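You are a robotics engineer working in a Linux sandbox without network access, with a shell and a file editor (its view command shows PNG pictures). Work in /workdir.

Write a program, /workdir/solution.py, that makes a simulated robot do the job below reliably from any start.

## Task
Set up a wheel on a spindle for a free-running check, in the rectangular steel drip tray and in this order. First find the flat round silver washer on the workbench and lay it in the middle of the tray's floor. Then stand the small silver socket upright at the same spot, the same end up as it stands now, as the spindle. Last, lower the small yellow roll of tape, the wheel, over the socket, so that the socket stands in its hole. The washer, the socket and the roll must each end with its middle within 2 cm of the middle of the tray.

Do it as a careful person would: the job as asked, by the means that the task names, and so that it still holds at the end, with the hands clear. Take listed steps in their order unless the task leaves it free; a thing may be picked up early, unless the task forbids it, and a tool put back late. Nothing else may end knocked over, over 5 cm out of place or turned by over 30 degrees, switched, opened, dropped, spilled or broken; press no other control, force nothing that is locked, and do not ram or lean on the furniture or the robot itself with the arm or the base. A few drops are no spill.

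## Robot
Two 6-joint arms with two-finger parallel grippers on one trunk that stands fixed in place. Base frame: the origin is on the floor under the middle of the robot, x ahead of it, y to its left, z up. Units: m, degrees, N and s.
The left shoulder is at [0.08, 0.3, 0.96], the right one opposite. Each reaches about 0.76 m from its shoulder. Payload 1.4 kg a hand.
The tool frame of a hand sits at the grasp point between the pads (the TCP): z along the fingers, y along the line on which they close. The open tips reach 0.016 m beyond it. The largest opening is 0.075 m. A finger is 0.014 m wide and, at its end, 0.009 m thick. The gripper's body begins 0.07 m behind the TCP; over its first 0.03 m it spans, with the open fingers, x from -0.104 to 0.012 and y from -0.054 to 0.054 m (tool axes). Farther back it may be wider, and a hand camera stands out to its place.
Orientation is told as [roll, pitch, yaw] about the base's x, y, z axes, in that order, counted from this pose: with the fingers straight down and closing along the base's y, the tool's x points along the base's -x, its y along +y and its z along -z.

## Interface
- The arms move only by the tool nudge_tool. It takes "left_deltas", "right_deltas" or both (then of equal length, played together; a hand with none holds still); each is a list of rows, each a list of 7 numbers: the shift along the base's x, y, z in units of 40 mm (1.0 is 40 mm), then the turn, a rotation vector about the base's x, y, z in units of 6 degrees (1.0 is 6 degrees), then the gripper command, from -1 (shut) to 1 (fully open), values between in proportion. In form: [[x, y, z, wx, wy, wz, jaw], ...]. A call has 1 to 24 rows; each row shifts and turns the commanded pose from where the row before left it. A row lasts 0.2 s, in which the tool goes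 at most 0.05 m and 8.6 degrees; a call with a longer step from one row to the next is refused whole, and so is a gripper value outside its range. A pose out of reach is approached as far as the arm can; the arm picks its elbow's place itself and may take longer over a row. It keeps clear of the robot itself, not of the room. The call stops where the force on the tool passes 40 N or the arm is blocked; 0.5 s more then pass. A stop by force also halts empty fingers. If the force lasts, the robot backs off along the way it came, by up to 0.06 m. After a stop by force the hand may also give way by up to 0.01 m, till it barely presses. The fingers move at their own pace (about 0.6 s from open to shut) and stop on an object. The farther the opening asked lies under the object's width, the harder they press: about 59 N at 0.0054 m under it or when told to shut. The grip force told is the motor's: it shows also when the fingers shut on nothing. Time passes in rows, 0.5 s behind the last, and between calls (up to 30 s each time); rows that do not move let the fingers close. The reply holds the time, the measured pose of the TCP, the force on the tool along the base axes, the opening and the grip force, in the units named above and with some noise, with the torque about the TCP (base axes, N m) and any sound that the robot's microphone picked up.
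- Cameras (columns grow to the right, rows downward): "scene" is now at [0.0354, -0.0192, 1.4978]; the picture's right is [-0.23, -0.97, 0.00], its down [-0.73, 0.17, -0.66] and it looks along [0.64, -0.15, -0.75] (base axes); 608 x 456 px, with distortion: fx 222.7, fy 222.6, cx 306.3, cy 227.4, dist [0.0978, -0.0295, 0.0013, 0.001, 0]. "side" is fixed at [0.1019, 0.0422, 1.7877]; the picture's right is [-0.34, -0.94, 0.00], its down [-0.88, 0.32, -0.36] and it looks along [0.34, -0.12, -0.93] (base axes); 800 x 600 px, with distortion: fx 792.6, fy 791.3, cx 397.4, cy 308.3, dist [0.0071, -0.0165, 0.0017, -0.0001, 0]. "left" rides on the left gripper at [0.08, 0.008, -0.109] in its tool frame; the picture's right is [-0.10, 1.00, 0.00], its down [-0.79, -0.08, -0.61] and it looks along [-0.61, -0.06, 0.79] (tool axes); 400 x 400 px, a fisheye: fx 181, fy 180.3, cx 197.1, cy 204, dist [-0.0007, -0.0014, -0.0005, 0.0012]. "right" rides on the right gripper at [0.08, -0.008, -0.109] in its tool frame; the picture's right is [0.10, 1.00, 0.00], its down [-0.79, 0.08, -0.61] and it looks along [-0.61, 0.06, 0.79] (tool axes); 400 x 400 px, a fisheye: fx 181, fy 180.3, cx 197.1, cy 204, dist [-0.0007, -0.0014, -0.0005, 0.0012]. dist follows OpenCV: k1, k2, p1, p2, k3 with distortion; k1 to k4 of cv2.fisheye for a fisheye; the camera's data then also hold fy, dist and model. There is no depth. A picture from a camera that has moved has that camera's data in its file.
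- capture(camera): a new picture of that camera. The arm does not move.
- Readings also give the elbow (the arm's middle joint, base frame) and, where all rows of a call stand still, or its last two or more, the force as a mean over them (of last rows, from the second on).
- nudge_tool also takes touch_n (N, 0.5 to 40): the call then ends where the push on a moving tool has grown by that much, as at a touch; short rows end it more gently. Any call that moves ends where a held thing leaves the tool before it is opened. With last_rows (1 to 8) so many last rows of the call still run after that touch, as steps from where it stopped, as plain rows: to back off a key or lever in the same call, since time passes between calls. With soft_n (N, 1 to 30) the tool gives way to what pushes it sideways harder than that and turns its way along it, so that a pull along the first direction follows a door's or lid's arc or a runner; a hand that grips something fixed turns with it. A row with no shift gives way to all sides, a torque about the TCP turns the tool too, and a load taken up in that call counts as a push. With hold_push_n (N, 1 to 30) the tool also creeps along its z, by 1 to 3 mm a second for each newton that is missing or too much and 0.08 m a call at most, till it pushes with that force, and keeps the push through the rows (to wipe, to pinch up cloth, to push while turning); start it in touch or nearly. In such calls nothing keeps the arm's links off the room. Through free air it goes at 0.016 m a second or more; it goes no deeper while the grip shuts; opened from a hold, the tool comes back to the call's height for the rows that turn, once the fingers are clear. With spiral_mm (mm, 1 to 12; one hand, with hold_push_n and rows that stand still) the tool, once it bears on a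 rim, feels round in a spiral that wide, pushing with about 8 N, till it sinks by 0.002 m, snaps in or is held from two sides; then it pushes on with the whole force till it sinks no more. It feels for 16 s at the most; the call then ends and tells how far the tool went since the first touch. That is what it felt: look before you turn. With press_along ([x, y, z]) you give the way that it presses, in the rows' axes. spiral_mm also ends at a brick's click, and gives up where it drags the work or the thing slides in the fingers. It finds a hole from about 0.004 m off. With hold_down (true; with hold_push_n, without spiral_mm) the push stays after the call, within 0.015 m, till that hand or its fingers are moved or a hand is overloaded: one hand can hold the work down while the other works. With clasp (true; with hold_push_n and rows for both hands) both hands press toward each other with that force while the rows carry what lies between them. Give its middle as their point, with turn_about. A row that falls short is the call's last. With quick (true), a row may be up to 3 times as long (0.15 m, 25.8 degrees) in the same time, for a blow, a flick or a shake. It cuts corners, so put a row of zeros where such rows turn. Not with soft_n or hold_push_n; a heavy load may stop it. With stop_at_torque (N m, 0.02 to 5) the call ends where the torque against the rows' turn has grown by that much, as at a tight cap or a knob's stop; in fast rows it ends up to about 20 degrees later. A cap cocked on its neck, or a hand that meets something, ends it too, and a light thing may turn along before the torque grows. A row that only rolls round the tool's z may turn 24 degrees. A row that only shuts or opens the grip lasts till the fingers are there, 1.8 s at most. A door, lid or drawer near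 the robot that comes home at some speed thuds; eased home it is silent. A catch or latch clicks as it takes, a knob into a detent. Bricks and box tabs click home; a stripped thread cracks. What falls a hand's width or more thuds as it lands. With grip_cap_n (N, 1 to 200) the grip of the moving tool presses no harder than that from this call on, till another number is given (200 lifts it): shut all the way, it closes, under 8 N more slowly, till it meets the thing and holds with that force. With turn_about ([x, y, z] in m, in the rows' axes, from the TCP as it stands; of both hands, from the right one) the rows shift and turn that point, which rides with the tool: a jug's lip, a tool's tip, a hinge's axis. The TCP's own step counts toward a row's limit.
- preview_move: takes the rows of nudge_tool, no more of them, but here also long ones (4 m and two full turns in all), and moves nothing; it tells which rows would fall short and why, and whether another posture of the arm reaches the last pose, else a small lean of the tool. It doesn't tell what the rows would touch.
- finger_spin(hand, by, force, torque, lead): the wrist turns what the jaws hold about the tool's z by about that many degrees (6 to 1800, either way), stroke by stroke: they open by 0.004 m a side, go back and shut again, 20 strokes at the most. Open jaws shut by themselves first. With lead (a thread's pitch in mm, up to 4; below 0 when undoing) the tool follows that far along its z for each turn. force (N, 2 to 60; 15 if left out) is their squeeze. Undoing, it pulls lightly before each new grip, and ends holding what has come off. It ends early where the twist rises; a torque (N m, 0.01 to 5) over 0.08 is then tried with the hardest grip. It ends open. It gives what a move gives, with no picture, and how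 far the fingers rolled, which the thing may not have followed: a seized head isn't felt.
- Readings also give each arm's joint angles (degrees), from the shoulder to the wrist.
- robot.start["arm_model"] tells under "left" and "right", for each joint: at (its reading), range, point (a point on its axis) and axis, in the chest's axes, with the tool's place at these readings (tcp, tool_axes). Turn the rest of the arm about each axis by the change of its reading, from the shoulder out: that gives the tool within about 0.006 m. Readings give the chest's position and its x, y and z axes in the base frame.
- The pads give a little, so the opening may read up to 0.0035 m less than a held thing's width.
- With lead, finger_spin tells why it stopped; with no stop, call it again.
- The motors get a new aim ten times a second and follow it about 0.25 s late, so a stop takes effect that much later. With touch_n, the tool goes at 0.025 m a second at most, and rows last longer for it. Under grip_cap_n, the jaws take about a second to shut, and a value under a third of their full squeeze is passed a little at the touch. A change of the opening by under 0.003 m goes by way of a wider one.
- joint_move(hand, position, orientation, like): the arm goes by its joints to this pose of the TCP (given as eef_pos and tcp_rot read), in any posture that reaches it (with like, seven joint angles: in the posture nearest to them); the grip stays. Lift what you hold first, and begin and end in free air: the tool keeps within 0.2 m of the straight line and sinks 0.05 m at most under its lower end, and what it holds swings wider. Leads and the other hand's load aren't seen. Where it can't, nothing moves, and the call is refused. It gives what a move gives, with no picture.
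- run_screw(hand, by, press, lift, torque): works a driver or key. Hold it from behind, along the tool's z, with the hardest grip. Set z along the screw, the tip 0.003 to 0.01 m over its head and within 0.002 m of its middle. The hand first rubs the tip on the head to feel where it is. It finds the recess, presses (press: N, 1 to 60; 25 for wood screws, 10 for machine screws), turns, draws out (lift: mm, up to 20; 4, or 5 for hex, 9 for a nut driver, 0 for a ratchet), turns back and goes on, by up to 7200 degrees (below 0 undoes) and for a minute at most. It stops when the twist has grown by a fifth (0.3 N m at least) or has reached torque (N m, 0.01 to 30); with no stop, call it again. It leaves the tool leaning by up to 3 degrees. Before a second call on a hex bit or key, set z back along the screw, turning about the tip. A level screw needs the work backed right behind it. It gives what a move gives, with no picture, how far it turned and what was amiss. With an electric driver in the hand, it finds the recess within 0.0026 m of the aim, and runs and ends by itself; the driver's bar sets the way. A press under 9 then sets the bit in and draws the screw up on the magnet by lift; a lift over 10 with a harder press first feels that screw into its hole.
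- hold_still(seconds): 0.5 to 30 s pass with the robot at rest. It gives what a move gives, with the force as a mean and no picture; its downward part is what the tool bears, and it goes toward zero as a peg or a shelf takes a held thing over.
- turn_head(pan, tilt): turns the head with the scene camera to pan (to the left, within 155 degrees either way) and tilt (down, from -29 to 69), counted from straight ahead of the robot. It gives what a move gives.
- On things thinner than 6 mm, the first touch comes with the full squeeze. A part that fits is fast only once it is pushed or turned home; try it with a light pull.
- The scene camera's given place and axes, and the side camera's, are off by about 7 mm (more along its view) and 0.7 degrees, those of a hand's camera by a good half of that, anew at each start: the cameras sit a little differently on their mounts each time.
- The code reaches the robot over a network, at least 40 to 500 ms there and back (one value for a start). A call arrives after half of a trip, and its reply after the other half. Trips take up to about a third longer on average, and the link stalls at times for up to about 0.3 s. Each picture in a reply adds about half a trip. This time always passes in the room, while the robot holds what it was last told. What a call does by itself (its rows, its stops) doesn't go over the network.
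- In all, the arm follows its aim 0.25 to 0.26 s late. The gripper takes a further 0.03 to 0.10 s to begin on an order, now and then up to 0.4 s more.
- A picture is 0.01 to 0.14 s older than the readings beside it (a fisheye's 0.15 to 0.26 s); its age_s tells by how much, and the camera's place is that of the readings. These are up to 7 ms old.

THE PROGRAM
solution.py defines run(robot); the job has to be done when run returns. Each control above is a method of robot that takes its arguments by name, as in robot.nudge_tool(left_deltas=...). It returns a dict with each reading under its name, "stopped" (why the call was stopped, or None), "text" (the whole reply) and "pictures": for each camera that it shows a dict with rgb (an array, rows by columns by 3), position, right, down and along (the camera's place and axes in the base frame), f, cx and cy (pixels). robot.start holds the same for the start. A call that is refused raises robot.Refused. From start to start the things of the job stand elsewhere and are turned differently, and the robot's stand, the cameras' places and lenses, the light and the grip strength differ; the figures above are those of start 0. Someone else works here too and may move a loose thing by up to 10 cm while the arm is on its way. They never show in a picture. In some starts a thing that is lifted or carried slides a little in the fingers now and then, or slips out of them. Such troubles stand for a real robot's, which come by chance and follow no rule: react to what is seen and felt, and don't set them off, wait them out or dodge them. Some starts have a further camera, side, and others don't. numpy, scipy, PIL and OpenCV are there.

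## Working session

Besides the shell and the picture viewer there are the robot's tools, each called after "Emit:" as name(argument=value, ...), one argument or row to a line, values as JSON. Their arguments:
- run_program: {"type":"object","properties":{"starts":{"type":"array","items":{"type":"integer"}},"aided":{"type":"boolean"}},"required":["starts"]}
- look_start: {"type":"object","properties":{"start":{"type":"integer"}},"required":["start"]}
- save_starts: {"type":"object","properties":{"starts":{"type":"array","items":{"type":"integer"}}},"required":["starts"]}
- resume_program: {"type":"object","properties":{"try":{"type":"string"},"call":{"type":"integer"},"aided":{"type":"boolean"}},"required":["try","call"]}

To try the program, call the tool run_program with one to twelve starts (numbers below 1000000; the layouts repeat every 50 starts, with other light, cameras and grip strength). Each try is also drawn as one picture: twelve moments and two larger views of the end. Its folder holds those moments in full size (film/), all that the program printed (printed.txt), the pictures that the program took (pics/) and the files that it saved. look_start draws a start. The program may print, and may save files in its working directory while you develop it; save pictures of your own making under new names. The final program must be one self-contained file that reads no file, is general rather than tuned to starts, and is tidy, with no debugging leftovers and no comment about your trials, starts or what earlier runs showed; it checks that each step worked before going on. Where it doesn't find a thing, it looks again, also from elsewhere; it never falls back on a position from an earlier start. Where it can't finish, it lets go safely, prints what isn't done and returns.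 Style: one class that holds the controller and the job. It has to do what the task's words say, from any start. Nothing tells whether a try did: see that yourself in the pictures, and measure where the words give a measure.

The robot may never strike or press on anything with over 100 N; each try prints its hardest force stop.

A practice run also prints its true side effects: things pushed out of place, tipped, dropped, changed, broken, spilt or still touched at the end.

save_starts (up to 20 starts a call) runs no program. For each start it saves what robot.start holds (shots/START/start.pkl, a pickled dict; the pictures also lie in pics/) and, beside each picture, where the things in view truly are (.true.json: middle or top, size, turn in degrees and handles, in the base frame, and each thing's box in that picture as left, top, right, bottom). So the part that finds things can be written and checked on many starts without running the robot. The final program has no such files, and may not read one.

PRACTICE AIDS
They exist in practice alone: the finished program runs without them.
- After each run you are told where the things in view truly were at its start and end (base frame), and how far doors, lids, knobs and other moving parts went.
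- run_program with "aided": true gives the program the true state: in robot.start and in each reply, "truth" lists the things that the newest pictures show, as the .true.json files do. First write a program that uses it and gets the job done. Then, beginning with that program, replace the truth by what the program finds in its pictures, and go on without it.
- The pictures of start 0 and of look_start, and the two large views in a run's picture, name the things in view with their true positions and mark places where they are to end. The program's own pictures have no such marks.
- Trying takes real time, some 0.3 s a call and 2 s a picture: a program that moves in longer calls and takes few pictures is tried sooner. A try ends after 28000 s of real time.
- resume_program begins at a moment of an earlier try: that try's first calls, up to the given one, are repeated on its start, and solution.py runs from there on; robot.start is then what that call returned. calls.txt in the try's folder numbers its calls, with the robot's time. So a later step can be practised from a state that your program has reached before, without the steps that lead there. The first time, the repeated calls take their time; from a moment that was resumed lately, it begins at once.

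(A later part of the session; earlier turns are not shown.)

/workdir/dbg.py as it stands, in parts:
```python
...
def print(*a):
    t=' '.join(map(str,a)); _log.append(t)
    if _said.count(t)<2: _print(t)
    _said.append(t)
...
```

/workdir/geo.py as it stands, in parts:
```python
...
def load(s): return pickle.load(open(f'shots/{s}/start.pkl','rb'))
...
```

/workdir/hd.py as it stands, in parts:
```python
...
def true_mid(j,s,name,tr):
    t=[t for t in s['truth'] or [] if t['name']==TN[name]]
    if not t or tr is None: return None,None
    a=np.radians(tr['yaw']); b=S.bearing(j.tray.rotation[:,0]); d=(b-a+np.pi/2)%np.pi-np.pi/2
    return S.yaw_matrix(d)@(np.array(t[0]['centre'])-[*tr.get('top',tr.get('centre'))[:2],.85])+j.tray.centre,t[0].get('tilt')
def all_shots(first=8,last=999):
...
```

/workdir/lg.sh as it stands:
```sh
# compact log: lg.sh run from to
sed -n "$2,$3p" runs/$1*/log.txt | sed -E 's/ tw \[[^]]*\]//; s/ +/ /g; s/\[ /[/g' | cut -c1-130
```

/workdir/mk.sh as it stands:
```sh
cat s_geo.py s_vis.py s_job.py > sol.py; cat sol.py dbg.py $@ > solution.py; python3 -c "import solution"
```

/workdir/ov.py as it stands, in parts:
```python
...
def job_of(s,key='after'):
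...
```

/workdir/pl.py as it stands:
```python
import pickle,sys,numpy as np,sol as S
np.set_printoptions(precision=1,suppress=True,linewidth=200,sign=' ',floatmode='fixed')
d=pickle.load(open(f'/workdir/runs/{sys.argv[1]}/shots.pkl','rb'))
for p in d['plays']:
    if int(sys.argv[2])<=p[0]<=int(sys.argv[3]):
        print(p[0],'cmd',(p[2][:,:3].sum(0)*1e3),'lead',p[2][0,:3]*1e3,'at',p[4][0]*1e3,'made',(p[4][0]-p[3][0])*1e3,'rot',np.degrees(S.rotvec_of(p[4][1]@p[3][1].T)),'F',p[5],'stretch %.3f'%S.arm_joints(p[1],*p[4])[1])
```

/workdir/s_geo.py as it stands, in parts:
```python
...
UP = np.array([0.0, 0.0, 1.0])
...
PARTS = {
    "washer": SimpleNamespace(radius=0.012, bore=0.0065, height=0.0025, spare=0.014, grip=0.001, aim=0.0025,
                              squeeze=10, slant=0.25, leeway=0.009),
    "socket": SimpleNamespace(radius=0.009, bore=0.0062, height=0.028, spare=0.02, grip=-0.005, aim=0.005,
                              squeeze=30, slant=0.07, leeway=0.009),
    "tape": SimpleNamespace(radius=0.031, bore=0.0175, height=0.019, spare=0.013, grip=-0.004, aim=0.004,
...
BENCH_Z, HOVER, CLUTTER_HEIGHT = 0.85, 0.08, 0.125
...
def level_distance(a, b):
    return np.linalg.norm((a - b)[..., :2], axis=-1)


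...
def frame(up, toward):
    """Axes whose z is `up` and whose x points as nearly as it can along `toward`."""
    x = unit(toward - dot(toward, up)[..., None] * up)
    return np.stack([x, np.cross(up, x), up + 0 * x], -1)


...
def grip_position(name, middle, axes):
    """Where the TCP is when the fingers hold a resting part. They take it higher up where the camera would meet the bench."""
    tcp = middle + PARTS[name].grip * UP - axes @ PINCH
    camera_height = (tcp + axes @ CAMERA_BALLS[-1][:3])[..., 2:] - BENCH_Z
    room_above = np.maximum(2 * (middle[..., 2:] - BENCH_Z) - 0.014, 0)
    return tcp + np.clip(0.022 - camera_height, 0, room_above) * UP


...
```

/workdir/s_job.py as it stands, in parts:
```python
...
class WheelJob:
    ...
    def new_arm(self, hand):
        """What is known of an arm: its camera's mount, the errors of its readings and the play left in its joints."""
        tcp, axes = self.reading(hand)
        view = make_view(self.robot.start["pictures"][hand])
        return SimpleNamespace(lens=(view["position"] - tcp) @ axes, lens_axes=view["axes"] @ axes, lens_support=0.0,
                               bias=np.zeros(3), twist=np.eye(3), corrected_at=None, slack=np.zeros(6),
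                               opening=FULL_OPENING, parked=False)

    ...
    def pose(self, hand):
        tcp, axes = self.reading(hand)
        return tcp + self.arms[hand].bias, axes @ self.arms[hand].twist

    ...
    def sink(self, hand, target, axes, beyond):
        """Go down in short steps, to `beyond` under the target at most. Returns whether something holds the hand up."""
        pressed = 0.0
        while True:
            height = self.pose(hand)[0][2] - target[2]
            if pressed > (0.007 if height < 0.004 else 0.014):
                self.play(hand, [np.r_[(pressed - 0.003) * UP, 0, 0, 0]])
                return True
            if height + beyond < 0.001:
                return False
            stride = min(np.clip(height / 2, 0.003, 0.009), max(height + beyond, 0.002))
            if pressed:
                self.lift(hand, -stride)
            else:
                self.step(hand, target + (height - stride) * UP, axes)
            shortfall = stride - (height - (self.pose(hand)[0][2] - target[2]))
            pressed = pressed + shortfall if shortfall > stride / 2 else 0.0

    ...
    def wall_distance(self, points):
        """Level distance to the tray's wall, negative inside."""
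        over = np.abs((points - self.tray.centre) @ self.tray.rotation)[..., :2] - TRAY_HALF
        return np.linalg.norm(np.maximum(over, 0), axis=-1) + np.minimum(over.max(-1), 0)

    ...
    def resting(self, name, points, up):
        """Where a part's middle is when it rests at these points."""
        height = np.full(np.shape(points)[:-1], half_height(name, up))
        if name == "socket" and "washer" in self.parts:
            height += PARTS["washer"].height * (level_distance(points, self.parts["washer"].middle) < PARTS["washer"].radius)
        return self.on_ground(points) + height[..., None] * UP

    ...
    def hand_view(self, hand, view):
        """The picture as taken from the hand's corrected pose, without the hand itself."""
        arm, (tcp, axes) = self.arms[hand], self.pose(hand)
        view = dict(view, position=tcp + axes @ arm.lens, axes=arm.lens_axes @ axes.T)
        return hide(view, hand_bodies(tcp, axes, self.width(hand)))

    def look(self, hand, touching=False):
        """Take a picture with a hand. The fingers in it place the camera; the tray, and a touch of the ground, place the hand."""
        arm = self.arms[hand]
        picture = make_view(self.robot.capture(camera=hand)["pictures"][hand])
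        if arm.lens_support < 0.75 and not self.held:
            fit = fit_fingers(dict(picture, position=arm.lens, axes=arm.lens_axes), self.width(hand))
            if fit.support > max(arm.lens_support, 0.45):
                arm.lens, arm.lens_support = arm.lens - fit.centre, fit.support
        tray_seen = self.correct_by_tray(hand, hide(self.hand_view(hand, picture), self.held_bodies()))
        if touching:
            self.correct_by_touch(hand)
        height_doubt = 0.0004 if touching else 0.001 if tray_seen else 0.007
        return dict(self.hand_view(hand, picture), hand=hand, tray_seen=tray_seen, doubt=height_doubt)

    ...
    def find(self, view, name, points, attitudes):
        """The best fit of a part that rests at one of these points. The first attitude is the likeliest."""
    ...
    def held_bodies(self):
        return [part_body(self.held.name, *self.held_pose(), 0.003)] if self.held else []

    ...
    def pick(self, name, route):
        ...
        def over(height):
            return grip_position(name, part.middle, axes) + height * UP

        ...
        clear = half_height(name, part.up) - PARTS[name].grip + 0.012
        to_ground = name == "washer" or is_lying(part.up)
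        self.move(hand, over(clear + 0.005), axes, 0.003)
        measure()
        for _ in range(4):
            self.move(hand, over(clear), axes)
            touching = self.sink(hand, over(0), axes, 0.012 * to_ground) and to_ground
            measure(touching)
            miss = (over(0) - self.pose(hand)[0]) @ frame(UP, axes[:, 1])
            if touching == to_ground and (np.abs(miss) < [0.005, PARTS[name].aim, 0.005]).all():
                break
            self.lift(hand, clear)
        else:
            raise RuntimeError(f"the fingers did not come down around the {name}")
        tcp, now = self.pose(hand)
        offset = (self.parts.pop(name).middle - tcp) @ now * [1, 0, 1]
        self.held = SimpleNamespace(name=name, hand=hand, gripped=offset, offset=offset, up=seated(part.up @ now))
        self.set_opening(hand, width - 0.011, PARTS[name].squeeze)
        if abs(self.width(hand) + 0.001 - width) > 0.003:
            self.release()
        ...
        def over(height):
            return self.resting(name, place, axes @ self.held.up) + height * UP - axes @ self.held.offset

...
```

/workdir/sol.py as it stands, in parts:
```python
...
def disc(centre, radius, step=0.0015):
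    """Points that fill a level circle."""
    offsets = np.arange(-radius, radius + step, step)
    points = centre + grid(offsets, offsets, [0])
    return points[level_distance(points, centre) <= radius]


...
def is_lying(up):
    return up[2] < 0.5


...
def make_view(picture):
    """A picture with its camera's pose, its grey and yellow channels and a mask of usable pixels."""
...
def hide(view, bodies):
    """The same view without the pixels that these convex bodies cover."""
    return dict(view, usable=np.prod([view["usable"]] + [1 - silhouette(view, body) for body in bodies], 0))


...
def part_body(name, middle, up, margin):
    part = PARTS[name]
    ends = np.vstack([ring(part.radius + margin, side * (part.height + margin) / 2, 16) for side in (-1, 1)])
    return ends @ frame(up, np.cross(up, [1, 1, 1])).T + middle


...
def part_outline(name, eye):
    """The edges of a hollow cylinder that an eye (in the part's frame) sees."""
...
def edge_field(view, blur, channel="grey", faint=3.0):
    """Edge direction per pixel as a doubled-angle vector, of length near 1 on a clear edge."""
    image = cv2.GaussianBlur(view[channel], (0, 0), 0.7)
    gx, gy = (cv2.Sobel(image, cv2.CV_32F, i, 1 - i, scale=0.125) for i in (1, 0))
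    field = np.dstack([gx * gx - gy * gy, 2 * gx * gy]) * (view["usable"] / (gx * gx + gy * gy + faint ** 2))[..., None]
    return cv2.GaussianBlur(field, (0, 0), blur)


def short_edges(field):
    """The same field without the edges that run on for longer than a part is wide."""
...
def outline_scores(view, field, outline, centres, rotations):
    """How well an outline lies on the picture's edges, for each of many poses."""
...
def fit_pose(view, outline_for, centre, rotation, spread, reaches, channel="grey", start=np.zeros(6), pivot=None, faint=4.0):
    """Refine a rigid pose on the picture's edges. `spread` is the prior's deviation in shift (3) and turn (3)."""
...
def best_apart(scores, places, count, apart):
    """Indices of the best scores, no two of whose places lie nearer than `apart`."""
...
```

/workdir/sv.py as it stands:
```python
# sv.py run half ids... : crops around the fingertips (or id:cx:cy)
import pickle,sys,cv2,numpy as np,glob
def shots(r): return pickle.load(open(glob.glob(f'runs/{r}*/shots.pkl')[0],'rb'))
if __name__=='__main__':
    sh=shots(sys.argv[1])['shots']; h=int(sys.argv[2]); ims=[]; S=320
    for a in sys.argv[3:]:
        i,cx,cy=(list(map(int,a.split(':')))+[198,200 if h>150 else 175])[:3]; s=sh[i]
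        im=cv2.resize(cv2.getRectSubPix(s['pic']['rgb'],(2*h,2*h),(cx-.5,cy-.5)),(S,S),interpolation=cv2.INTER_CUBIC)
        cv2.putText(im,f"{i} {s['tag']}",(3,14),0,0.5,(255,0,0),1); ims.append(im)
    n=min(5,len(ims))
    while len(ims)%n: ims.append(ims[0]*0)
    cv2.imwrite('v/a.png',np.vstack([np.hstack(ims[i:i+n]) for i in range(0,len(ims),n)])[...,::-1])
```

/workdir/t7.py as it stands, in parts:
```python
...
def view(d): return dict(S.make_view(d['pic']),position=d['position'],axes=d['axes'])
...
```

```bash
cd /workdir && sh lg.sh 020_start26 90 119; python3 pl.py 020_start26 126 148; python3 pl.py 020_start26 157 168
```

```text
[120] #30 l [547.6 114.7 871.7] b [-1.1 -8.4 0.2] w 38.6 
[120] socket follow q 0.57 [556.6 118.7 864.0] err [3.5 5.5 0.0] tilt 0
[121] shut: w 16.0 F 27.1
[123] #31 l [548.6 112.2 947.9] b [-1.3 -9.5 -0.4] w 16.0 tray 0.87 0.43 
[123] held q off [-3.6 11.4] err [2.8 2.5 7.6] tilt 1
[123] route socket left cost 6.7 head/lean - -22/40 tray
[125] #32 l [511.4 -102.0 965.1] b [2.9 -11.4 -1.3] w 16.0 tray 0.87 0.81 
[125] held q off [-3.6 11.4] err [2.3 -0.4 9.7] tilt 3
[125] washer r0.015 q 0.74 [518.8 -107.5 855.2] err [1.3 -0.2 0.2] tilt 0
[128] #33 l [509.2 -103.6 897.6] b [3.7 -11.4 -3.1] w 16.0 tray 0.88 0.77 
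[128] held q off [-3.6 11.4] err [2.9 -1.0 9.1] tilt 2
[137] sink True at [-3.7 3.4 7.6] short [2.3 6.1 -0.9 3.4 3.5 3.5 3.7]
[146] sink True at [0.6 0.6 8.1] short [2.1 4.2 3.7 3.5 3.7]
[149] #34 l [504.6 -100.6 958.1] b [3.0 -11.9 -1.2] w 38.0 tray 0.90 0.85 
[149] socket r0.015 q 0.22 0.25 0.36 0.37 0.39 0.52 [500.4 -79.6 863.0] LYING 143 (0.06) err [0.3 -0.0 1.0] tilt 90
[149] put done q 0.22 0.25 0.36 0.37 0.39 0.52
[149] route socket right cost 32.5 head/lean -37/56 -84/-32 RELAY [450.0 -330.0 864.0]
[154] #35 r [492.3 -82.4 956.8] b [-1.9 -11.6 -0.3] w 37.7 tray 0.90 0.92 
[154] socket r0.04 q 0.26 0.33 0.56 [500.7 -80.2 863.0] LYING 142 (0.14) err [0.6 -0.6 1.0] tilt 90
[156] #36 r [494.5 -73.6 908.6] b [-1.9 -11.6 -0.3] w 37.7 
[156] socket follow q [500.7 -80.2 863.0] LYING 142 (0.14) err [0.6 -0.6 1.0] tilt 90
[166] sink True at [1.7 -0.8 -8.7] short [-3.6 -0.6 -3.8 0.1 -0.2 2.7 2.9 2.8]
[167] #37 r [494.4 -74.8 868.6] b [-1.9 -11.6 -1.2] w 37.7 TOUCH -0.9
[167] socket follow q [500.7 -80.2 863.0] LYING 142 (0.14) err [0.6 -0.6 1.0] tilt 90
[181] sink True at [0.3 -1.2 -9.4] short [3.8 -0.2 -0.6 -3.4 -2.3 0.3 2.8 2.4 2.2]
[182] #38 r [493.0 -75.2 868.7] b [-1.9 -11.6 -1.2] w 37.7 TOUCH -0.0
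[182] socket follow q [500.7 -80.2 863.0] LYING 142 (0.14) err [0.6 -0.6 1.0] tilt 90
[196] sink True at [-0.5 -1.8 -9.2] short [1.3 -5.3 3.6 -5.8 -1.6 2.5 2.0 2.1 2.0]
[197] #39 r [492.2 -75.8 868.7] b [-1.9 -11.6 -1.4] w 37.7 TOUCH -0.2
[197] socket follow q [500.7 -80.2 863.0] LYING 142 (0.14) err [0.6 -0.6 1.0] tilt 90
126 cmd [ -2.6  -1.7 -57.5] lead [-0.3 -0.3  4.1] at [504.0 -91.5 894.7] made [ -4.5  -0.9 -71.7] rot [ 0.7  1.4 -0.6] F [7.2, -5.5, -0.4] stretch 0.485
127 cmd [  2.9   0.3  10.1] lead [ 0.7  0.8  0.0] at [505.5 -92.2 900.7] made [ 1.5 -0.7  6.0] rot [-0.5 -0.5  0.1] F [1.3, -0.5, -1.1] stretch 0.486
129 cmd [-0.5 -0.3  5.9] lead [-0.4 -0.5  0.0] at [505.7 -93.0 909.2] made [ 0.2 -0.8  8.5] rot [-0.6 -1.0  0.0] F [2.5, -1.7, -1.2] stretch 0.484
130 cmd [-1.8  1.4 -8.3] lead [-0.1 -0.2  0.7] at [504.1 -91.3 902.5] made [-1.6  1.7 -6.7] rot [ 0.0  0.0  0.0] F [6.6, -5.0, 0.3] stretch 0.480
131 cmd [ -1.2   0.7 -20.5] lead [ -1.1   0.9 -11.5] at [504.1 -92.0 899.6] made [ 0.0 -0.7 -2.9] rot [-0.3 -0.0  0.3] F [-2.0, 2.7, 1.1] stretch 0.479
132 cmd [-0.1  0.6 -9.0] lead [ 0.0  0.0 -0.0] at [503.9 -91.6 889.7] made [-0.2  0.4 -9.9] rot [ 0.1  0.1 -0.0] F [1.4, -0.5, 1.6] stretch 0.476
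133 cmd [ 0.9 -0.6 -4.9] lead [ 0.8 -0.8 -0.4] at [505.3 -93.2 888.6] made [ 1.4 -1.6 -1.1] rot [-0.1 -0.5  0.1] F [-0.6, 0.8, 2.5] stretch 0.476
134 cmd [-1.8  3.2 -5.9] lead [-0.5  1.5 -1.9] at [507.2 -93.8 888.1] made [ 1.9 -0.6 -0.5] rot [-0.2 -0.4 -0.1] F [-3.0, 3.5, 2.1] stretch 0.476
135 cmd [-3.4  2.6 -4.3] lead [-0.2  0.2 -0.5] at [507.4 -93.4 887.9] made [ 0.2  0.4 -0.2] rot [ 0.0  0.0  0.0] F [-2.7, 3.1, 2.5] stretch 0.476
136 cmd [-3.1  1.3 -2.6] lead [ 0.3 -0.7  1.0] at [506.2 -92.9 888.0] made [-1.2  0.5  0.1] rot [ 0.2  0.4 -0.2] F [2.4, -1.8, 4.1] stretch 0.476
137 cmd [  0.0   0.0  11.2] lead [  0.0   0.0  11.2] at [500.3 -88.0 888.2] made [-5.9  4.9  0.2] rot [ 1.5  1.6 -0.0] F [-7.1, 5.9, -1.4] stretch 0.478
138 cmd [ 3.5 -3.2 26.7] lead [ 3.5 -3.2 16.7] at [499.1 -87.1 898.8] made [-1.2  0.9 10.6] rot [ 0.1  0.6 -0.1] F [-4.9, 3.7, -2.2] stretch 0.482
139 cmd [  4.3  -3.2 -14.2] lead [ -2.0   1.7 -13.4] at [503.6 -92.0 895.2] made [ 4.5 -4.9 -3.6] rot [-0.9 -1.1  0.0] F [0.1, -0.3, 1.6] stretch 0.482
140 cmd [ 2.8 -0.3 11.5] lead [ 1.0 -0.3  8.7] at [505.1 -91.6 893.6] made [ 1.5  0.4 -1.6] rot [ 0.0 -0.3  0.3] F [-5.1, 6.4, -2.0] stretch 0.481
141 cmd [-1.5 -0.2 -6.8] lead [-0.3 -0.4 -0.3] at [505.5 -92.3 889.2] made [ 0.4 -0.7 -4.4] rot [-0.5 -0.5 -0.1] F [1.6, -0.6, -0.4] stretch 0.478
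142 cmd [-1.6  0.8 -4.3] lead [-0.1 -0.1  0.0] at [505.8 -93.1 889.1] made [ 0.3 -0.8 -0.1] rot [-0.4 -0.5 -0.1] F [5.5, -5.5, 1.0] stretch 0.476
143 cmd [ -1.2   1.1 -11.1] lead [ 0.6 -0.5 -6.8] at [505.9 -93.2 888.6] made [ 0.1 -0.1 -0.5] rot [-0.0 -0.1 -0.0] F [-0.1, -0.9, 1.6] stretch 0.475
144 cmd [-1.8  1.8 -4.0] lead [ 0.1  0.1 -0.0] at [505.3 -92.2 888.1] made [-0.6  1.0 -0.5] rot [ 0.4  0.5  0.3] F [-0.5, 0.4, 1.1] stretch 0.477
145 cmd [-1.3  0.7 -5.0] lead [ 0.0 -0.1 -1.3] at [506.0 -93.2 888.1] made [ 0.7 -1.0  0.0] rot [-0.3 -0.3 -0.0] F [4.2, -2.4, 3.6] stretch 0.476
146 cmd [  0.0   0.0  12.2] lead [  0.0   0.0  12.2] at [504.6 -90.8 888.7] made [-1.4  2.4  0.6] rot [ 0.6  0.6  0.1] F [-0.2, 1.6, -0.3] stretch 0.477
147 cmd [ 0.0  0.0  0.0] lead [ 0.0  0.0  0.0] at [501.3 -88.9 887.9] made [-3.3  1.9 -0.8] rot [ 0.8  0.9 -0.1] F [-5.2, 5.0, -0.7] stretch 0.479
148 cmd [ 2.0 -1.9 73.4] lead [ 2.0 -1.9  5.2] at [501.6 -88.7 959.3] made [  0.3   0.2  71.4] rot [-0.2 -0.3  0.0] F [-6.8, 6.2, -2.1] stretch 0.503
157 cmd [-1.7 -0.2 -5.8] lead [ 0.2  0.2 -1.4] at [494.9 -62.6 901.3] made [-1.5 -0.6 -7.6] rot [-0.4  0.5  0.1] F [0.2, -2.2, 1.9] stretch 0.450
158 cmd [  0.3   0.4 -12.5] lead [ 0.6  0.2 -3.5] at [494.5 -62.4 888.7] made [ -0.4   0.2 -12.6] rot [-0.1  0.1 -0.1] F [0.2, -0.6, 0.8] stretch 0.447
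159 cmd [ 0.5 -0.3 -6.4] lead [ 0.4 -0.3 -1.2] at [494.8 -62.7 883.0] made [ 0.3 -0.3 -5.7] rot [ 0.0  0.1  0.0] F [-3.4, -3.9, 2.6] stretch 0.445
160 cmd [ 0.1  0.6 -0.4] lead [ 0.3  0.3  2.6] at [494.4 -62.4 876.2] made [-0.4  0.3 -6.8] rot [ 0.4 -0.2  0.2] F [2.6, 1.8, 0.9] stretch 0.441
161 cmd [  0.2  -0.1 -11.1] lead [ 0.0 -0.1 -8.1] at [494.9 -61.2 873.3] made [ 0.5  1.2 -2.9] rot [ 0.2 -0.2  0.0] F [-0.4, -1.8, 0.5] stretch 0.441
162 cmd [-1.9 -2.7 -5.2] lead [-1.6 -1.5 -2.2] at [494.8 -62.8 870.1] made [-0.1 -1.6 -3.2] rot [-0.5  0.2 -0.2] F [-1.3, -1.1, 2.1] stretch 0.441
163 cmd [-0.0  0.6 -5.0] lead [ 0.2  0.2 -2.0] at [496.4 -61.5 869.8] made [ 1.6  1.3 -0.3] rot [ 0.4 -0.5  0.0] F [-0.7, -0.8, 3.3] stretch 0.440
164 cmd [-2.7 -1.7 -3.2] lead [-0.9 -0.8 -0.2] at [496.1 -63.1 869.7] made [-0.3 -1.6 -0.1] rot [-0.5 -0.2 -0.1] F [-0.3, 0.7, 4.4] stretch 0.440
165 cmd [-1.5  0.7 -3.0] lead [ 0.0  0.0  0.0] at [496.1 -62.9 869.5] made [ 0.0  0.2 -0.2] rot [-0.0  0.0  0.0] F [0.5, 0.9, 4.5] stretch 0.440
166 cmd [ 0.0  0.0  5.4] lead [ 0.0  0.0  5.4] at [496.3 -63.2 869.8] made [ 0.2 -0.3  0.3] rot [ 0.0  0.0  0.0] F [0.1, 0.4, 2.7] stretch 0.440
168 cmd [  4.9   4.4  41.7] lead [  4.9   4.4  15.7] at [490.4 -64.2 886.6] made [-5.9 -1.0 16.8] rot [-0.2  2.7  0.1] F [1.4, -0.6, -2.2] stretch 0.448
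```

```bash
cd /workdir && python3 - <<'E'
def sub(f,a,b,n=1):
    s=open(f).read(); assert s.count(a)==n,(f,a,s.count(a)); open(f,'w').write(s.replace(a,b))
j='s_job.py'
sub(j,'(0.007 if height < 0.004 else 0.014)','(0.007 if height < 0.004 else 0.011)')
sub(j,'''            miss = (over(0) - self.pose(hand)[0]) @ frame(UP, axes[:, 1])
            if touching == to_ground and (np.abs(miss) < [0.005, PARTS[name].aim, 0.005]).all():
                break
''','''            across, along, height = np.abs((over(0) - self.pose(hand)[0]) @ frame(UP, axes[:, 1]))
            if across < 0.005 and along < PARTS[name].aim and (touching if to_ground else height < 0.005):
                break
''')
sub('s_geo.py','''    room_above = np.maximum(2 * (middle[..., 2:] - BENCH_Z) - 0.014, 0)
    return tcp + np.clip(0.022 - camera_height, 0, room_above) * UP''','''    return tcp + np.clip(0.022 - camera_height, 0, max(-PARTS[name].grip, 0)) * UP''')
E
sh mk.sh
cat > ex.py <<'E'
# extract socket-near-washer views into one small pickle
from hd import *
out=[]; logs={}
for k,i,s,tr in all_shots(14):
    if k not in logs: logs={k:open(f'runs/{k}/log.txt').read().split('\n')}
    log=logs[k]; n=[a for a,l in enumerate(log) if f' #{i} ' in l]
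    if not n: continue
    j=job_of(s)
    if 'washer' not in j.parts or j.wall_distance(j.parts['washer'].middle)>-0.05 or not j.parts['washer'].sure: continue
    if j.held and j.held.name=='socket': continue
    w,_=true_mid(j,s,'washer',tr); m,tilt=true_mid(j,s,'socket',tr); t,_=true_mid(j,s,'tape',tr)
    tcp=j.pose(s['cam'])[0]
    if S.level_distance(tcp,j.parts['washer'].middle)>.06: continue
    if m is None: continue
    d=S.level_distance(m,j.parts['washer'].middle)
    kind='away' if d>.14 else 'lying' if 60<tilt<120 else 'stack' if d<.012 else 'beside'
    if t is not None and S.level_distance(t,m)<.02 and not j.held: kind='wheel'
    if tcp[2]<.93 and kind!='lying': continue
    out.append(dict(k=k,i=i,s=s,kind=kind,m=m,low=tcp[2]<.93))
pickle.dump(out,open('ex.pkl','wb'))
import collections; print(collections.Counter((o['kind'],o['low']) for o in out))
E
python3 ex.py
```

```text
Counter({('stack', np.False_): 113, ('lying', np.True_): 48, ('wheel', np.False_): 47, ('lying', np.False_): 35, ('away', np.False_): 23, ('beside', np.False_): 4})
```

```bash
cd /workdir && cat > ev.py <<'E'
# socket near the washer: near search with the washer masked in several ways
import pickle,sys,numpy as np
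from hd import *
D=pickle.load(open('ex.pkl','rb'))
rows=[]
def allfits(view,name,middles,ups):
    channel,reaches,field="grey",(1.5,1.5,1,1),S.short_edges(S.edge_field(view,0.6))
    eyes=view["position"]-middles
    scores=np.array([S.outline_scores(view,field,S.part_outline(name,np.array([0.15,0,eyes.mean(0)@up])),middles,S.frame(up,eyes)) for up in ups])
    fits,spread=[],[0.006]*3+[0.02,0.02,0.15 if S.is_lying(ups[0]) else 0.02]
    for i in S.best_apart(scores.max(0),middles,5,0.004):
        f=S.fit_pose(view,lambda eye:S.part_outline(name,eye),middles[i],S.frame(ups[scores[:,i].argmax()],eyes[i]),spread,reaches,channel,faint=3)
        fits.append((scores[:,i].max(),f.support,f.shown,f.centre,f.rotation[:,2]))
    return fits
for n,o in enumerate(D):
    if o['low'] or n%2!=int(sys.argv[1]): continue
    s=o['s']; j=job_of(s); v=j.hand_view(s['cam'],S.make_view(s['pic'])); w=j.parts['washer']
    v=S.hide(v,j.held_bodies())
    pts=S.disc(w.middle,0.04); res={}
    for mk in (None,0.001,0.003):
        vv=v if mk is None else S.hide(v,[S.part_body('washer',w.middle,S.UP,mk)])
        for a,ups in enumerate((S.UPRIGHT,S.LEANING,S.LYING)):
            fits=allfits(vv,'socket',j.resting('socket',pts,ups[0]),ups); out=[]
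            for sc,su,sh,c,ax in fits:
                rest=j.resting('socket',c,ups[0]); ray=c-v['position']; p=c+ray*(rest[2]-c[2])/ray[2]
                out.append((sc,su,sh,S.level_distance(p,o['m']),S.level_distance(p,w.middle)))
            res[mk,a]=np.array(out)
    rows.append(dict(k=o['k'],i=o['i'],kind=o['kind'],res=res))
pickle.dump(rows,open(f'ev{sys.argv[1]}.pkl','wb'))
E
export OMP_NUM_THREADS=1; (python3 ev.py 0 & python3 ev.py 1; wait)
cat > ew.py <<'E'
import pickle,numpy as np
np.set_printoptions(precision=2,suppress=True,linewidth=200)
R=pickle.load(open('ev0.pkl','rb'))+pickle.load(open('ev1.pkl','rb'))
Q={'plain':lambda r:(r[:,0]+r[:,1])/2,'norm':lambda r:(r[:,0]/np.maximum(r[:,2],.7)+r[:,1]*np.minimum(r[:,2]/.6,1))/2,'su':lambda r:(r[:,0]+r[:,1]*np.minimum(r[:,2]/.6,1))/2}
for mk in (None,.001,.003):
  for qn,q in Q.items():
    res={}
    for r in R:
        best=None
        for a in range(3):
            f=r['res'][mk,a]; i=q(f).argmax(); c=(q(f)[i],a,f[i,3])
            if best is None or c[0]>best[0]+.03: best=c
            if best[0]>.55: break
        ok=best[2]<.008 and (best[1]==2)==(r['kind']=='lying')
        res.setdefault((r['kind'],ok),[]).append(best[0])
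    print(mk,qn,' | '.join(f"{k[0]}{'+' if k[1] else '-'} n{len(v)} {np.percentile(v,[0,10,50] if k[1] else [50,90,100])}" for k,v in sorted(res.items()) if k[0]!='beside'))
E
python3 ew.py
```

```text
Still running in the background as job /tmp/bash_jobs.1000/75c101cb71bf (pid 6626).
```

```bash
cat /tmp/bash_jobs.1000/75c101cb71bf/stdout /tmp/bash_jobs.1000/75c101cb71bf/stderr
```

```text
None plain away- n23 [0.39 0.43 0.45] | lying- n16 [0.43 0.51 0.59] | lying+ n19 [0.45 0.46 0.51] | stack- n4 [0.44 0.62 0.69] | stack+ n109 [0.4  0.48 0.6 ] | wheel- n10 [0.52 0.58 0.67] | wheel+ n37 [0.45 0.49 0.58]
None norm away- n23 [0.39 0.43 0.45] | lying- n16 [0.43 0.51 0.59] | lying+ n19 [0.45 0.46 0.51] | stack- n3 [0.38 0.64 0.71] | stack+ n110 [0.4  0.47 0.6 ] | wheel- n10 [0.52 0.58 0.67] | wheel+ n37 [0.45 0.49 0.58]
None su away- n23 [0.39 0.43 0.45] | lying- n16 [0.43 0.51 0.59] | lying+ n19 [0.45 0.46 0.51] | stack- n2 [0.51 0.65 0.69] | stack+ n111 [0.33 0.47 0.59] | wheel- n10 [0.52 0.58 0.67] | wheel+ n37 [0.45 0.49 0.58]
0.001 plain away- n23 [0.25 0.34 0.39] | lying- n20 [0.44 0.47 0.53] | lying+ n15 [0.44 0.47 0.51] | stack- n7 [0.42 0.55 0.62] | stack+ n106 [0.32 0.44 0.55] | wheel- n5 [0.52 0.54 0.55] | wheel+ n42 [0.45 0.49 0.56]
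0.001 norm away- n23 [0.25 0.35 0.39] | lying- n19 [0.49 0.54 0.58] | lying+ n16 [0.5  0.52 0.58] | stack- n6 [0.4  0.58 0.65] | stack+ n107 [0.38 0.47 0.62] | wheel- n2 [0.52 0.55 0.55] | wheel+ n45 [0.5  0.56 0.64]
0.001 su away- n23 [0.24 0.32 0.39] | lying- n19 [0.42 0.47 0.53] | lying+ n16 [0.44 0.46 0.51] | stack- n6 [0.35 0.5  0.57] | stack+ n107 [0.32 0.41 0.55] | wheel- n5 [0.52 0.54 0.55] | wheel+ n42 [0.45 0.49 0.56]
0.003 plain away- n23 [0.22 0.32 0.39] | lying- n27 [0.5  0.57 0.64] | lying+ n8 [0.51 0.54 0.57] | stack- n9 [0.41 0.48 0.58] | stack+ n104 [0.31 0.42 0.54] | wheel- n3 [0.54 0.54 0.55] | wheel+ n44 [0.45 0.47 0.54]
0.003 norm away- n23 [0.23 0.3  0.39] | lying- n15 [0.43 0.52 0.57] | lying+ n20 [0.49 0.51 0.59] | stack- n4 [0.4  0.47 0.49] | stack+ n109 [0.24 0.44 0.6 ] | wheel- n2 [0.51 0.55 0.56] | wheel+ n45 [0.49 0.56 0.63]
0.003 su away- n23 [0.21 0.28 0.39] | lying- n18 [0.39 0.46 0.57] | lying+ n17 [0.42 0.44 0.52] | stack- n4 [0.34 0.41 0.42] | stack+ n109 [0.2  0.37 0.52] | wheel- n3 [0.54 0.54 0.55] | wheel+ n44 [0.42 0.47 0.54]
```

```bash
cd /workdir && cat > ew2.py <<'E'
import pickle,numpy as np
np.set_printoptions(precision=2,suppress=True,linewidth=200)
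R=pickle.load(open('ev0.pkl','rb'))+pickle.load(open('ev1.pkl','rb')); R.sort(key=lambda r:(r['k'],r['i']))
q=lambda r:(r[:,0]/np.maximum(r[:,2],.7)+r[:,1]*np.minimum(r[:,2]/.6,1))/2
for r in R:
    best=None; t=''
    for a in range(3):
        f=r['res'][.003,a]; i=q(f).argmax(); c=(q(f)[i],a,f[i,3]); t+=f" | {c[0]:.2f} (s{f[i,0]:.2f} u{f[i,1]:.2f} v{f[i,2]:.2f}) e{c[2]*1e3:.0f}"
        if best is None or c[0]>best[0]+.03 and best[0]<=.55: best=c
    ok=best[2]<.008 and (best[1]==2)==(r['kind']=='lying')
    if r['kind'] in('lying',) or not ok and r['kind']!='away' or r['kind']=='away' and best[0]>.3: print(r['k'][:3],r['k'][9:],r['i'],r['kind'][:3],'OK' if ok else '--',t)
E
python3 ew2.py
```

```text
014 11 21 sta --  | 0.25 (s0.20 u0.30 v0.97) e30 | 0.28 (s0.20 u0.35 v1.00) e39 | 0.42 (s0.33 u0.40 v0.75) e31
014 4 49 sta --  | 0.31 (s0.20 u0.34 v0.59) e1 | 0.32 (s0.21 u0.33 v0.64) e7 | 0.38 (s0.27 u0.37 v0.65) e34
015 24 25 whe --  | 0.32 (s0.19 u0.44 v0.97) e29 | 0.37 (s0.24 u0.39 v0.65) e21 | 0.45 (s0.36 u0.43 v0.76) e14
016 7 31 sta --  | 0.24 (s0.13 u0.31 v0.75) e41 | 0.26 (s0.12 u0.35 v0.60) e27 | 0.33 (s0.14 u0.48 v0.75) e26
017 17 38 whe --  | 0.49 (s0.34 u0.50 v0.71) e3 | 0.52 (s0.32 u0.58 v0.68) e4 | 0.56 (s0.41 u0.54 v0.71) e9
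020 26 34 lyi OK  | 0.28 (s0.22 u0.34 v0.93) e6 | 0.38 (s0.23 u0.45 v0.75) e7 | 0.55 (s0.41 u0.62 v0.85) e1
020 26 35 lyi OK  | 0.26 (s0.09 u0.43 v1.00) e49 | 0.37 (s0.24 u0.41 v0.71) e4 | 0.62 (s0.47 u0.66 v0.79) e1
020 26 41 lyi OK  | 0.37 (s0.26 u0.36 v0.69) e3 | 0.41 (s0.26 u0.45 v0.63) e6 | 0.69 (s0.55 u0.64 v0.74) e1
020 26 47 lyi OK  | 0.37 (s0.25 u0.38 v0.68) e3 | 0.42 (s0.25 u0.48 v0.60) e6 | 0.67 (s0.54 u0.62 v0.75) e1
020 26 53 lyi OK  | 0.38 (s0.25 u0.40 v0.62) e2 | 0.43 (s0.27 u0.49 v0.56) e8 | 0.65 (s0.54 u0.62 v0.80) e1
020 27 23 bes --  | 0.21 (s0.12 u0.31 v1.00) e63 | 0.22 (s0.16 u0.28 v0.94) e69 | 0.35 (s0.21 u0.47 v0.91) e64
020 28 12 awa --  | 0.24 (s0.13 u0.43 v0.39) e344 | 0.26 (s0.14 u0.33 v0.71) e348 | 0.39 (s0.31 u0.46 v1.00) e366
020 28 25 bes --  | 0.16 (s0.11 u0.22 v1.00) e103 | 0.18 (s0.14 u0.22 v1.00) e102 | 0.23 (s0.16 u0.30 v1.00) e103
020 28 26 bes --  | 0.12 (s0.05 u0.18 v0.87) e166 | 0.17 (s0.10 u0.23 v1.00) e174 | 0.30 (s0.17 u0.37 v0.59) e161
020 28 27 bes --  | 0.13 (s0.03 u0.21 v0.72) e163 | 0.12 (s0.05 u0.21 v0.48) e159 | 0.16 (s0.09 u0.24 v1.00) e174
020 28 61 sta --  | 0.49 (s0.29 u0.88 v0.38) e8 | 0.48 (s0.30 u0.85 v0.38) e8 | 0.40 (s0.26 u0.62 v0.40) e30
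020 29 29 lyi --  | 0.38 (s0.23 u0.43 v0.61) e39 | 0.38 (s0.25 u0.45 v0.54) e41 | 0.30 (s0.26 u0.44 v0.32) e35
020 29 30 lyi OK  | 0.47 (s0.30 u0.56 v0.80) e6 | 0.52 (s0.36 u0.62 v0.85) e4 | 0.64 (s0.41 u0.73 v0.57) e1
020 29 31 lyi OK  | 0.36 (s0.26 u0.36 v0.74) e13 | 0.38 (s0.29 u0.40 v0.78) e12 | 0.60 (s0.40 u0.70 v0.54) e1
020 29 33 lyi OK  | 0.40 (s0.32 u0.43 v0.85) e2 | 0.39 (s0.36 u0.35 v0.87) e4 | 0.61 (s0.38 u0.79 v0.52) e2
020 29 35 lyi OK  | 0.43 (s0.32 u0.46 v0.80) e6 | 0.41 (s0.37 u0.40 v0.87) e5 | 0.55 (s0.41 u0.54 v0.57) e3
020 29 38 lyi OK  | 0.38 (s0.29 u0.42 v0.85) e3 | 0.38 (s0.27 u0.40 v0.77) e13 | 0.52 (s0.38 u0.50 v0.64) e3
020 29 40 lyi OK  | 0.40 (s0.29 u0.44 v0.83) e4 | 0.38 (s0.30 u0.42 v0.87) e4 | 0.54 (s0.36 u0.58 v0.70) e3
020 29 41 lyi --  | 0.39 (s0.24 u0.43 v0.66) e39 | 0.41 (s0.27 u0.45 v0.60) e41 | 0.34 (s0.28 u0.49 v0.35) e34
020 29 43 lyi --  | 0.57 (s0.39 u0.63 v0.77) e7 | 0.61 (s0.44 u0.69 v0.85) e4 | 0.66 (s0.40 u0.75 v0.61) e1
020 29 44 lyi OK  | 0.37 (s0.25 u0.43 v0.83) e4 | 0.40 (s0.37 u0.38 v0.87) e2 | 0.51 (s0.34 u0.52 v0.63) e1
020 29 46 lyi --  | 0.31 (s0.21 u0.37 v0.85) e10 | 0.34 (s0.22 u0.44 v0.90) e8 | 0.46 (s0.32 u0.62 v0.45) e30
020 29 47 lyi OK  | 0.39 (s0.30 u0.42 v0.83) e4 | 0.40 (s0.31 u0.43 v0.85) e5 | 0.60 (s0.37 u0.77 v0.53) e1
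020 29 50 lyi OK  | 0.35 (s0.30 u0.34 v0.84) e3 | 0.45 (s0.35 u0.48 v0.85) e5 | 0.49 (s0.38 u0.48 v0.56) e3
020 29 55 lyi --  | 0.33 (s0.22 u0.41 v0.84) e19 | 0.38 (s0.20 u0.48 v0.75) e33 | 0.40 (s0.30 u0.56 v0.40) e31
020 29 56 lyi --  | 0.30 (s0.23 u0.33 v0.83) e18 | 0.40 (s0.25 u0.44 v0.69) e33 | 0.41 (s0.26 u0.44 v0.65) e5
020 29 62 lyi --  | 0.35 (s0.25 u0.40 v0.83) e17 | 0.36 (s0.24 u0.44 v0.84) e17 | 0.49 (s0.32 u0.68 v0.46) e33
020 29 66 lyi OK  | 0.49 (s0.33 u0.55 v0.75) e8 | 0.53 (s0.38 u0.60 v0.84) e6 | 0.61 (s0.39 u0.67 v0.67) e2
020 29 67 lyi OK  | 0.40 (s0.29 u0.43 v0.80) e6 | 0.38 (s0.33 u0.38 v0.87) e5 | 0.59 (s0.35 u0.68 v0.58) e1
020 29 69 lyi OK  | 0.41 (s0.32 u0.44 v0.84) e3 | 0.43 (s0.35 u0.46 v0.85) e5 | 0.49 (s0.36 u0.48 v0.56) e3
020 29 70 lyi --  | 0.44 (s0.31 u0.47 v0.77) e8 | 0.51 (s0.38 u0.56 v0.81) e7 | 0.51 (s0.38 u0.48 v0.71) e3
020 29 71 lyi OK  | 0.39 (s0.32 u0.41 v0.85) e2 | 0.49 (s0.38 u0.52 v0.85) e5 | 0.52 (s0.40 u0.51 v0.55) e3
020 29 73 lyi OK  | 0.43 (s0.31 u0.46 v0.80) e6 | 0.42 (s0.38 u0.40 v0.84) e5 | 0.60 (s0.37 u0.74 v0.54) e1
020 29 75 lyi OK  | 0.34 (s0.32 u0.31 v0.85) e2 | 0.44 (s0.37 u0.45 v0.88) e5 | 0.52 (s0.39 u0.50 v0.58) e2
020 29 76 lyi --  | 0.39 (s0.23 u0.46 v0.62) e38 | 0.41 (s0.25 u0.48 v0.57) e40 | 0.41 (s0.26 u0.47 v0.72) e4
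020 29 79 lyi --  | 0.45 (s0.29 u0.52 v0.55) e40 | 0.46 (s0.30 u0.49 v0.63) e41 | 0.47 (s0.32 u0.52 v0.75) e3
020 29 80 lyi --  | 0.28 (s0.15 u0.35 v0.68) e29 | 0.35 (s0.24 u0.36 v0.62) e39 | 0.41 (s0.27 u0.48 v0.54) e34
020 29 86 lyi --  | 0.27 (s0.12 u0.37 v0.62) e37 | 0.33 (s0.23 u0.33 v0.65) e39 | 0.43 (s0.28 u0.49 v0.56) e37
020 29 92 lyi --  | 0.25 (s0.14 u0.30 v0.68) e29 | 0.37 (s0.23 u0.42 v0.64) e38 | 0.38 (s0.28 u0.59 v0.38) e39
020 29 98 lyi --  | 0.52 (s0.34 u0.57 v0.59) e39 | 0.44 (s0.34 u0.40 v0.58) e39 | 0.41 (s0.29 u0.44 v0.77) e2
020 29 101 lyi --  | 0.47 (s0.31 u0.51 v0.64) e40 | 0.44 (s0.31 u0.44 v0.59) e42 | 0.34 (s0.25 u0.35 v0.75) e2
020 32 29 awa --  | 0.27 (s0.14 u0.37 v0.80) e272 | 0.26 (s0.16 u0.34 v0.83) e272 | 0.36 (s0.22 u0.44 v0.82) e260
020 32 31 awa --  | 0.19 (s0.09 u0.28 v0.82) e317 | 0.23 (s0.13 u0.30 v0.78) e315 | 0.31 (s0.19 u0.38 v0.83) e295
```

```bash
cd /workdir && cat > ev2.py <<'E'
import pickle,sys,numpy as np
from hd import *
np.set_printoptions(precision=2)
D=pickle.load(open('ex.pkl','rb')); res={}
for n,o in enumerate(D):
    if o['low']: continue
    s=o['s']; j=job_of(s); v=j.hand_view(s['cam'],S.make_view(s['pic'])); w=j.parts['washer']
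    v=S.hide(v,j.held_bodies()); v['tray_seen']=True
    f=j.find(v,'washer',S.disc(w.middle,0.008),[S.UPRIGHT])
    res.setdefault(o['kind'],[]).append(f.quality)
for k,v in res.items(): print(k,np.sort(v))
E
python3 ev2.py; python3 ov.py 2.6:75 014_start11 21 014_start4 49 016_start7 31 015_start24 25 020_start28 61 020_start29 41 80 98
```

```text
stack [0.26 0.26 0.26 0.27 0.27 0.27 0.27 0.28 0.28 0.28 0.28 0.28 0.28 0.28 0.29 0.29 0.29 0.29 0.29 0.29 0.29 0.29 0.3  0.3  0.3  0.3  0.3  0.3  0.3  0.3  0.31 0.31 0.31 0.31 0.31 0.31 0.31 0.32 0.32
 0.32 0.33 0.33 0.33 0.33 0.33 0.33 0.33 0.34 0.34 0.34 0.34 0.34 0.34 0.35 0.35 0.35 0.35 0.35 0.35 0.35 0.35 0.35 0.35 0.35 0.35 0.36 0.36 0.36 0.36 0.36 0.36 0.36 0.36 0.37 0.37 0.37 0.37 0.37
 0.37 0.38 0.38 0.38 0.39 0.39 0.39 0.39 0.4  0.4  0.4  0.41 0.41 0.41 0.42 0.43 0.43 0.43 0.43 0.44 0.44 0.45 0.45 0.45 0.45 0.45 0.46 0.46 0.47 0.49 0.5  0.51 0.51 0.52 0.52]
wheel [0.19 0.2  0.2  0.21 0.21 0.21 0.21 0.22 0.22 0.22 0.23 0.23 0.23 0.23 0.23 0.23 0.24 0.24 0.24 0.24 0.25 0.25 0.25 0.25 0.25 0.25 0.26 0.26 0.26 0.27 0.28 0.29 0.31 0.32 0.33 0.35 0.35 0.35 0.36
 0.36 0.37 0.38 0.39 0.41 0.43 0.43 0.45]
away [0.41 0.46 0.48 0.49 0.49 0.53 0.54 0.56 0.59 0.64 0.68 0.68 0.69 0.7  0.7  0.72 0.74 0.75 0.75 0.78 0.79 0.81 0.85]
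lying [0.28 0.32 0.32 0.34 0.38 0.38 0.38 0.39 0.4  0.4  0.41 0.41 0.41 0.42 0.42 0.43 0.43 0.43 0.44 0.44 0.44 0.46 0.46 0.47 0.47 0.48 0.48 0.48 0.51 0.51 0.53 0.59 0.62 0.62 0.67]
beside [0.48 0.63 0.63 0.83]
```

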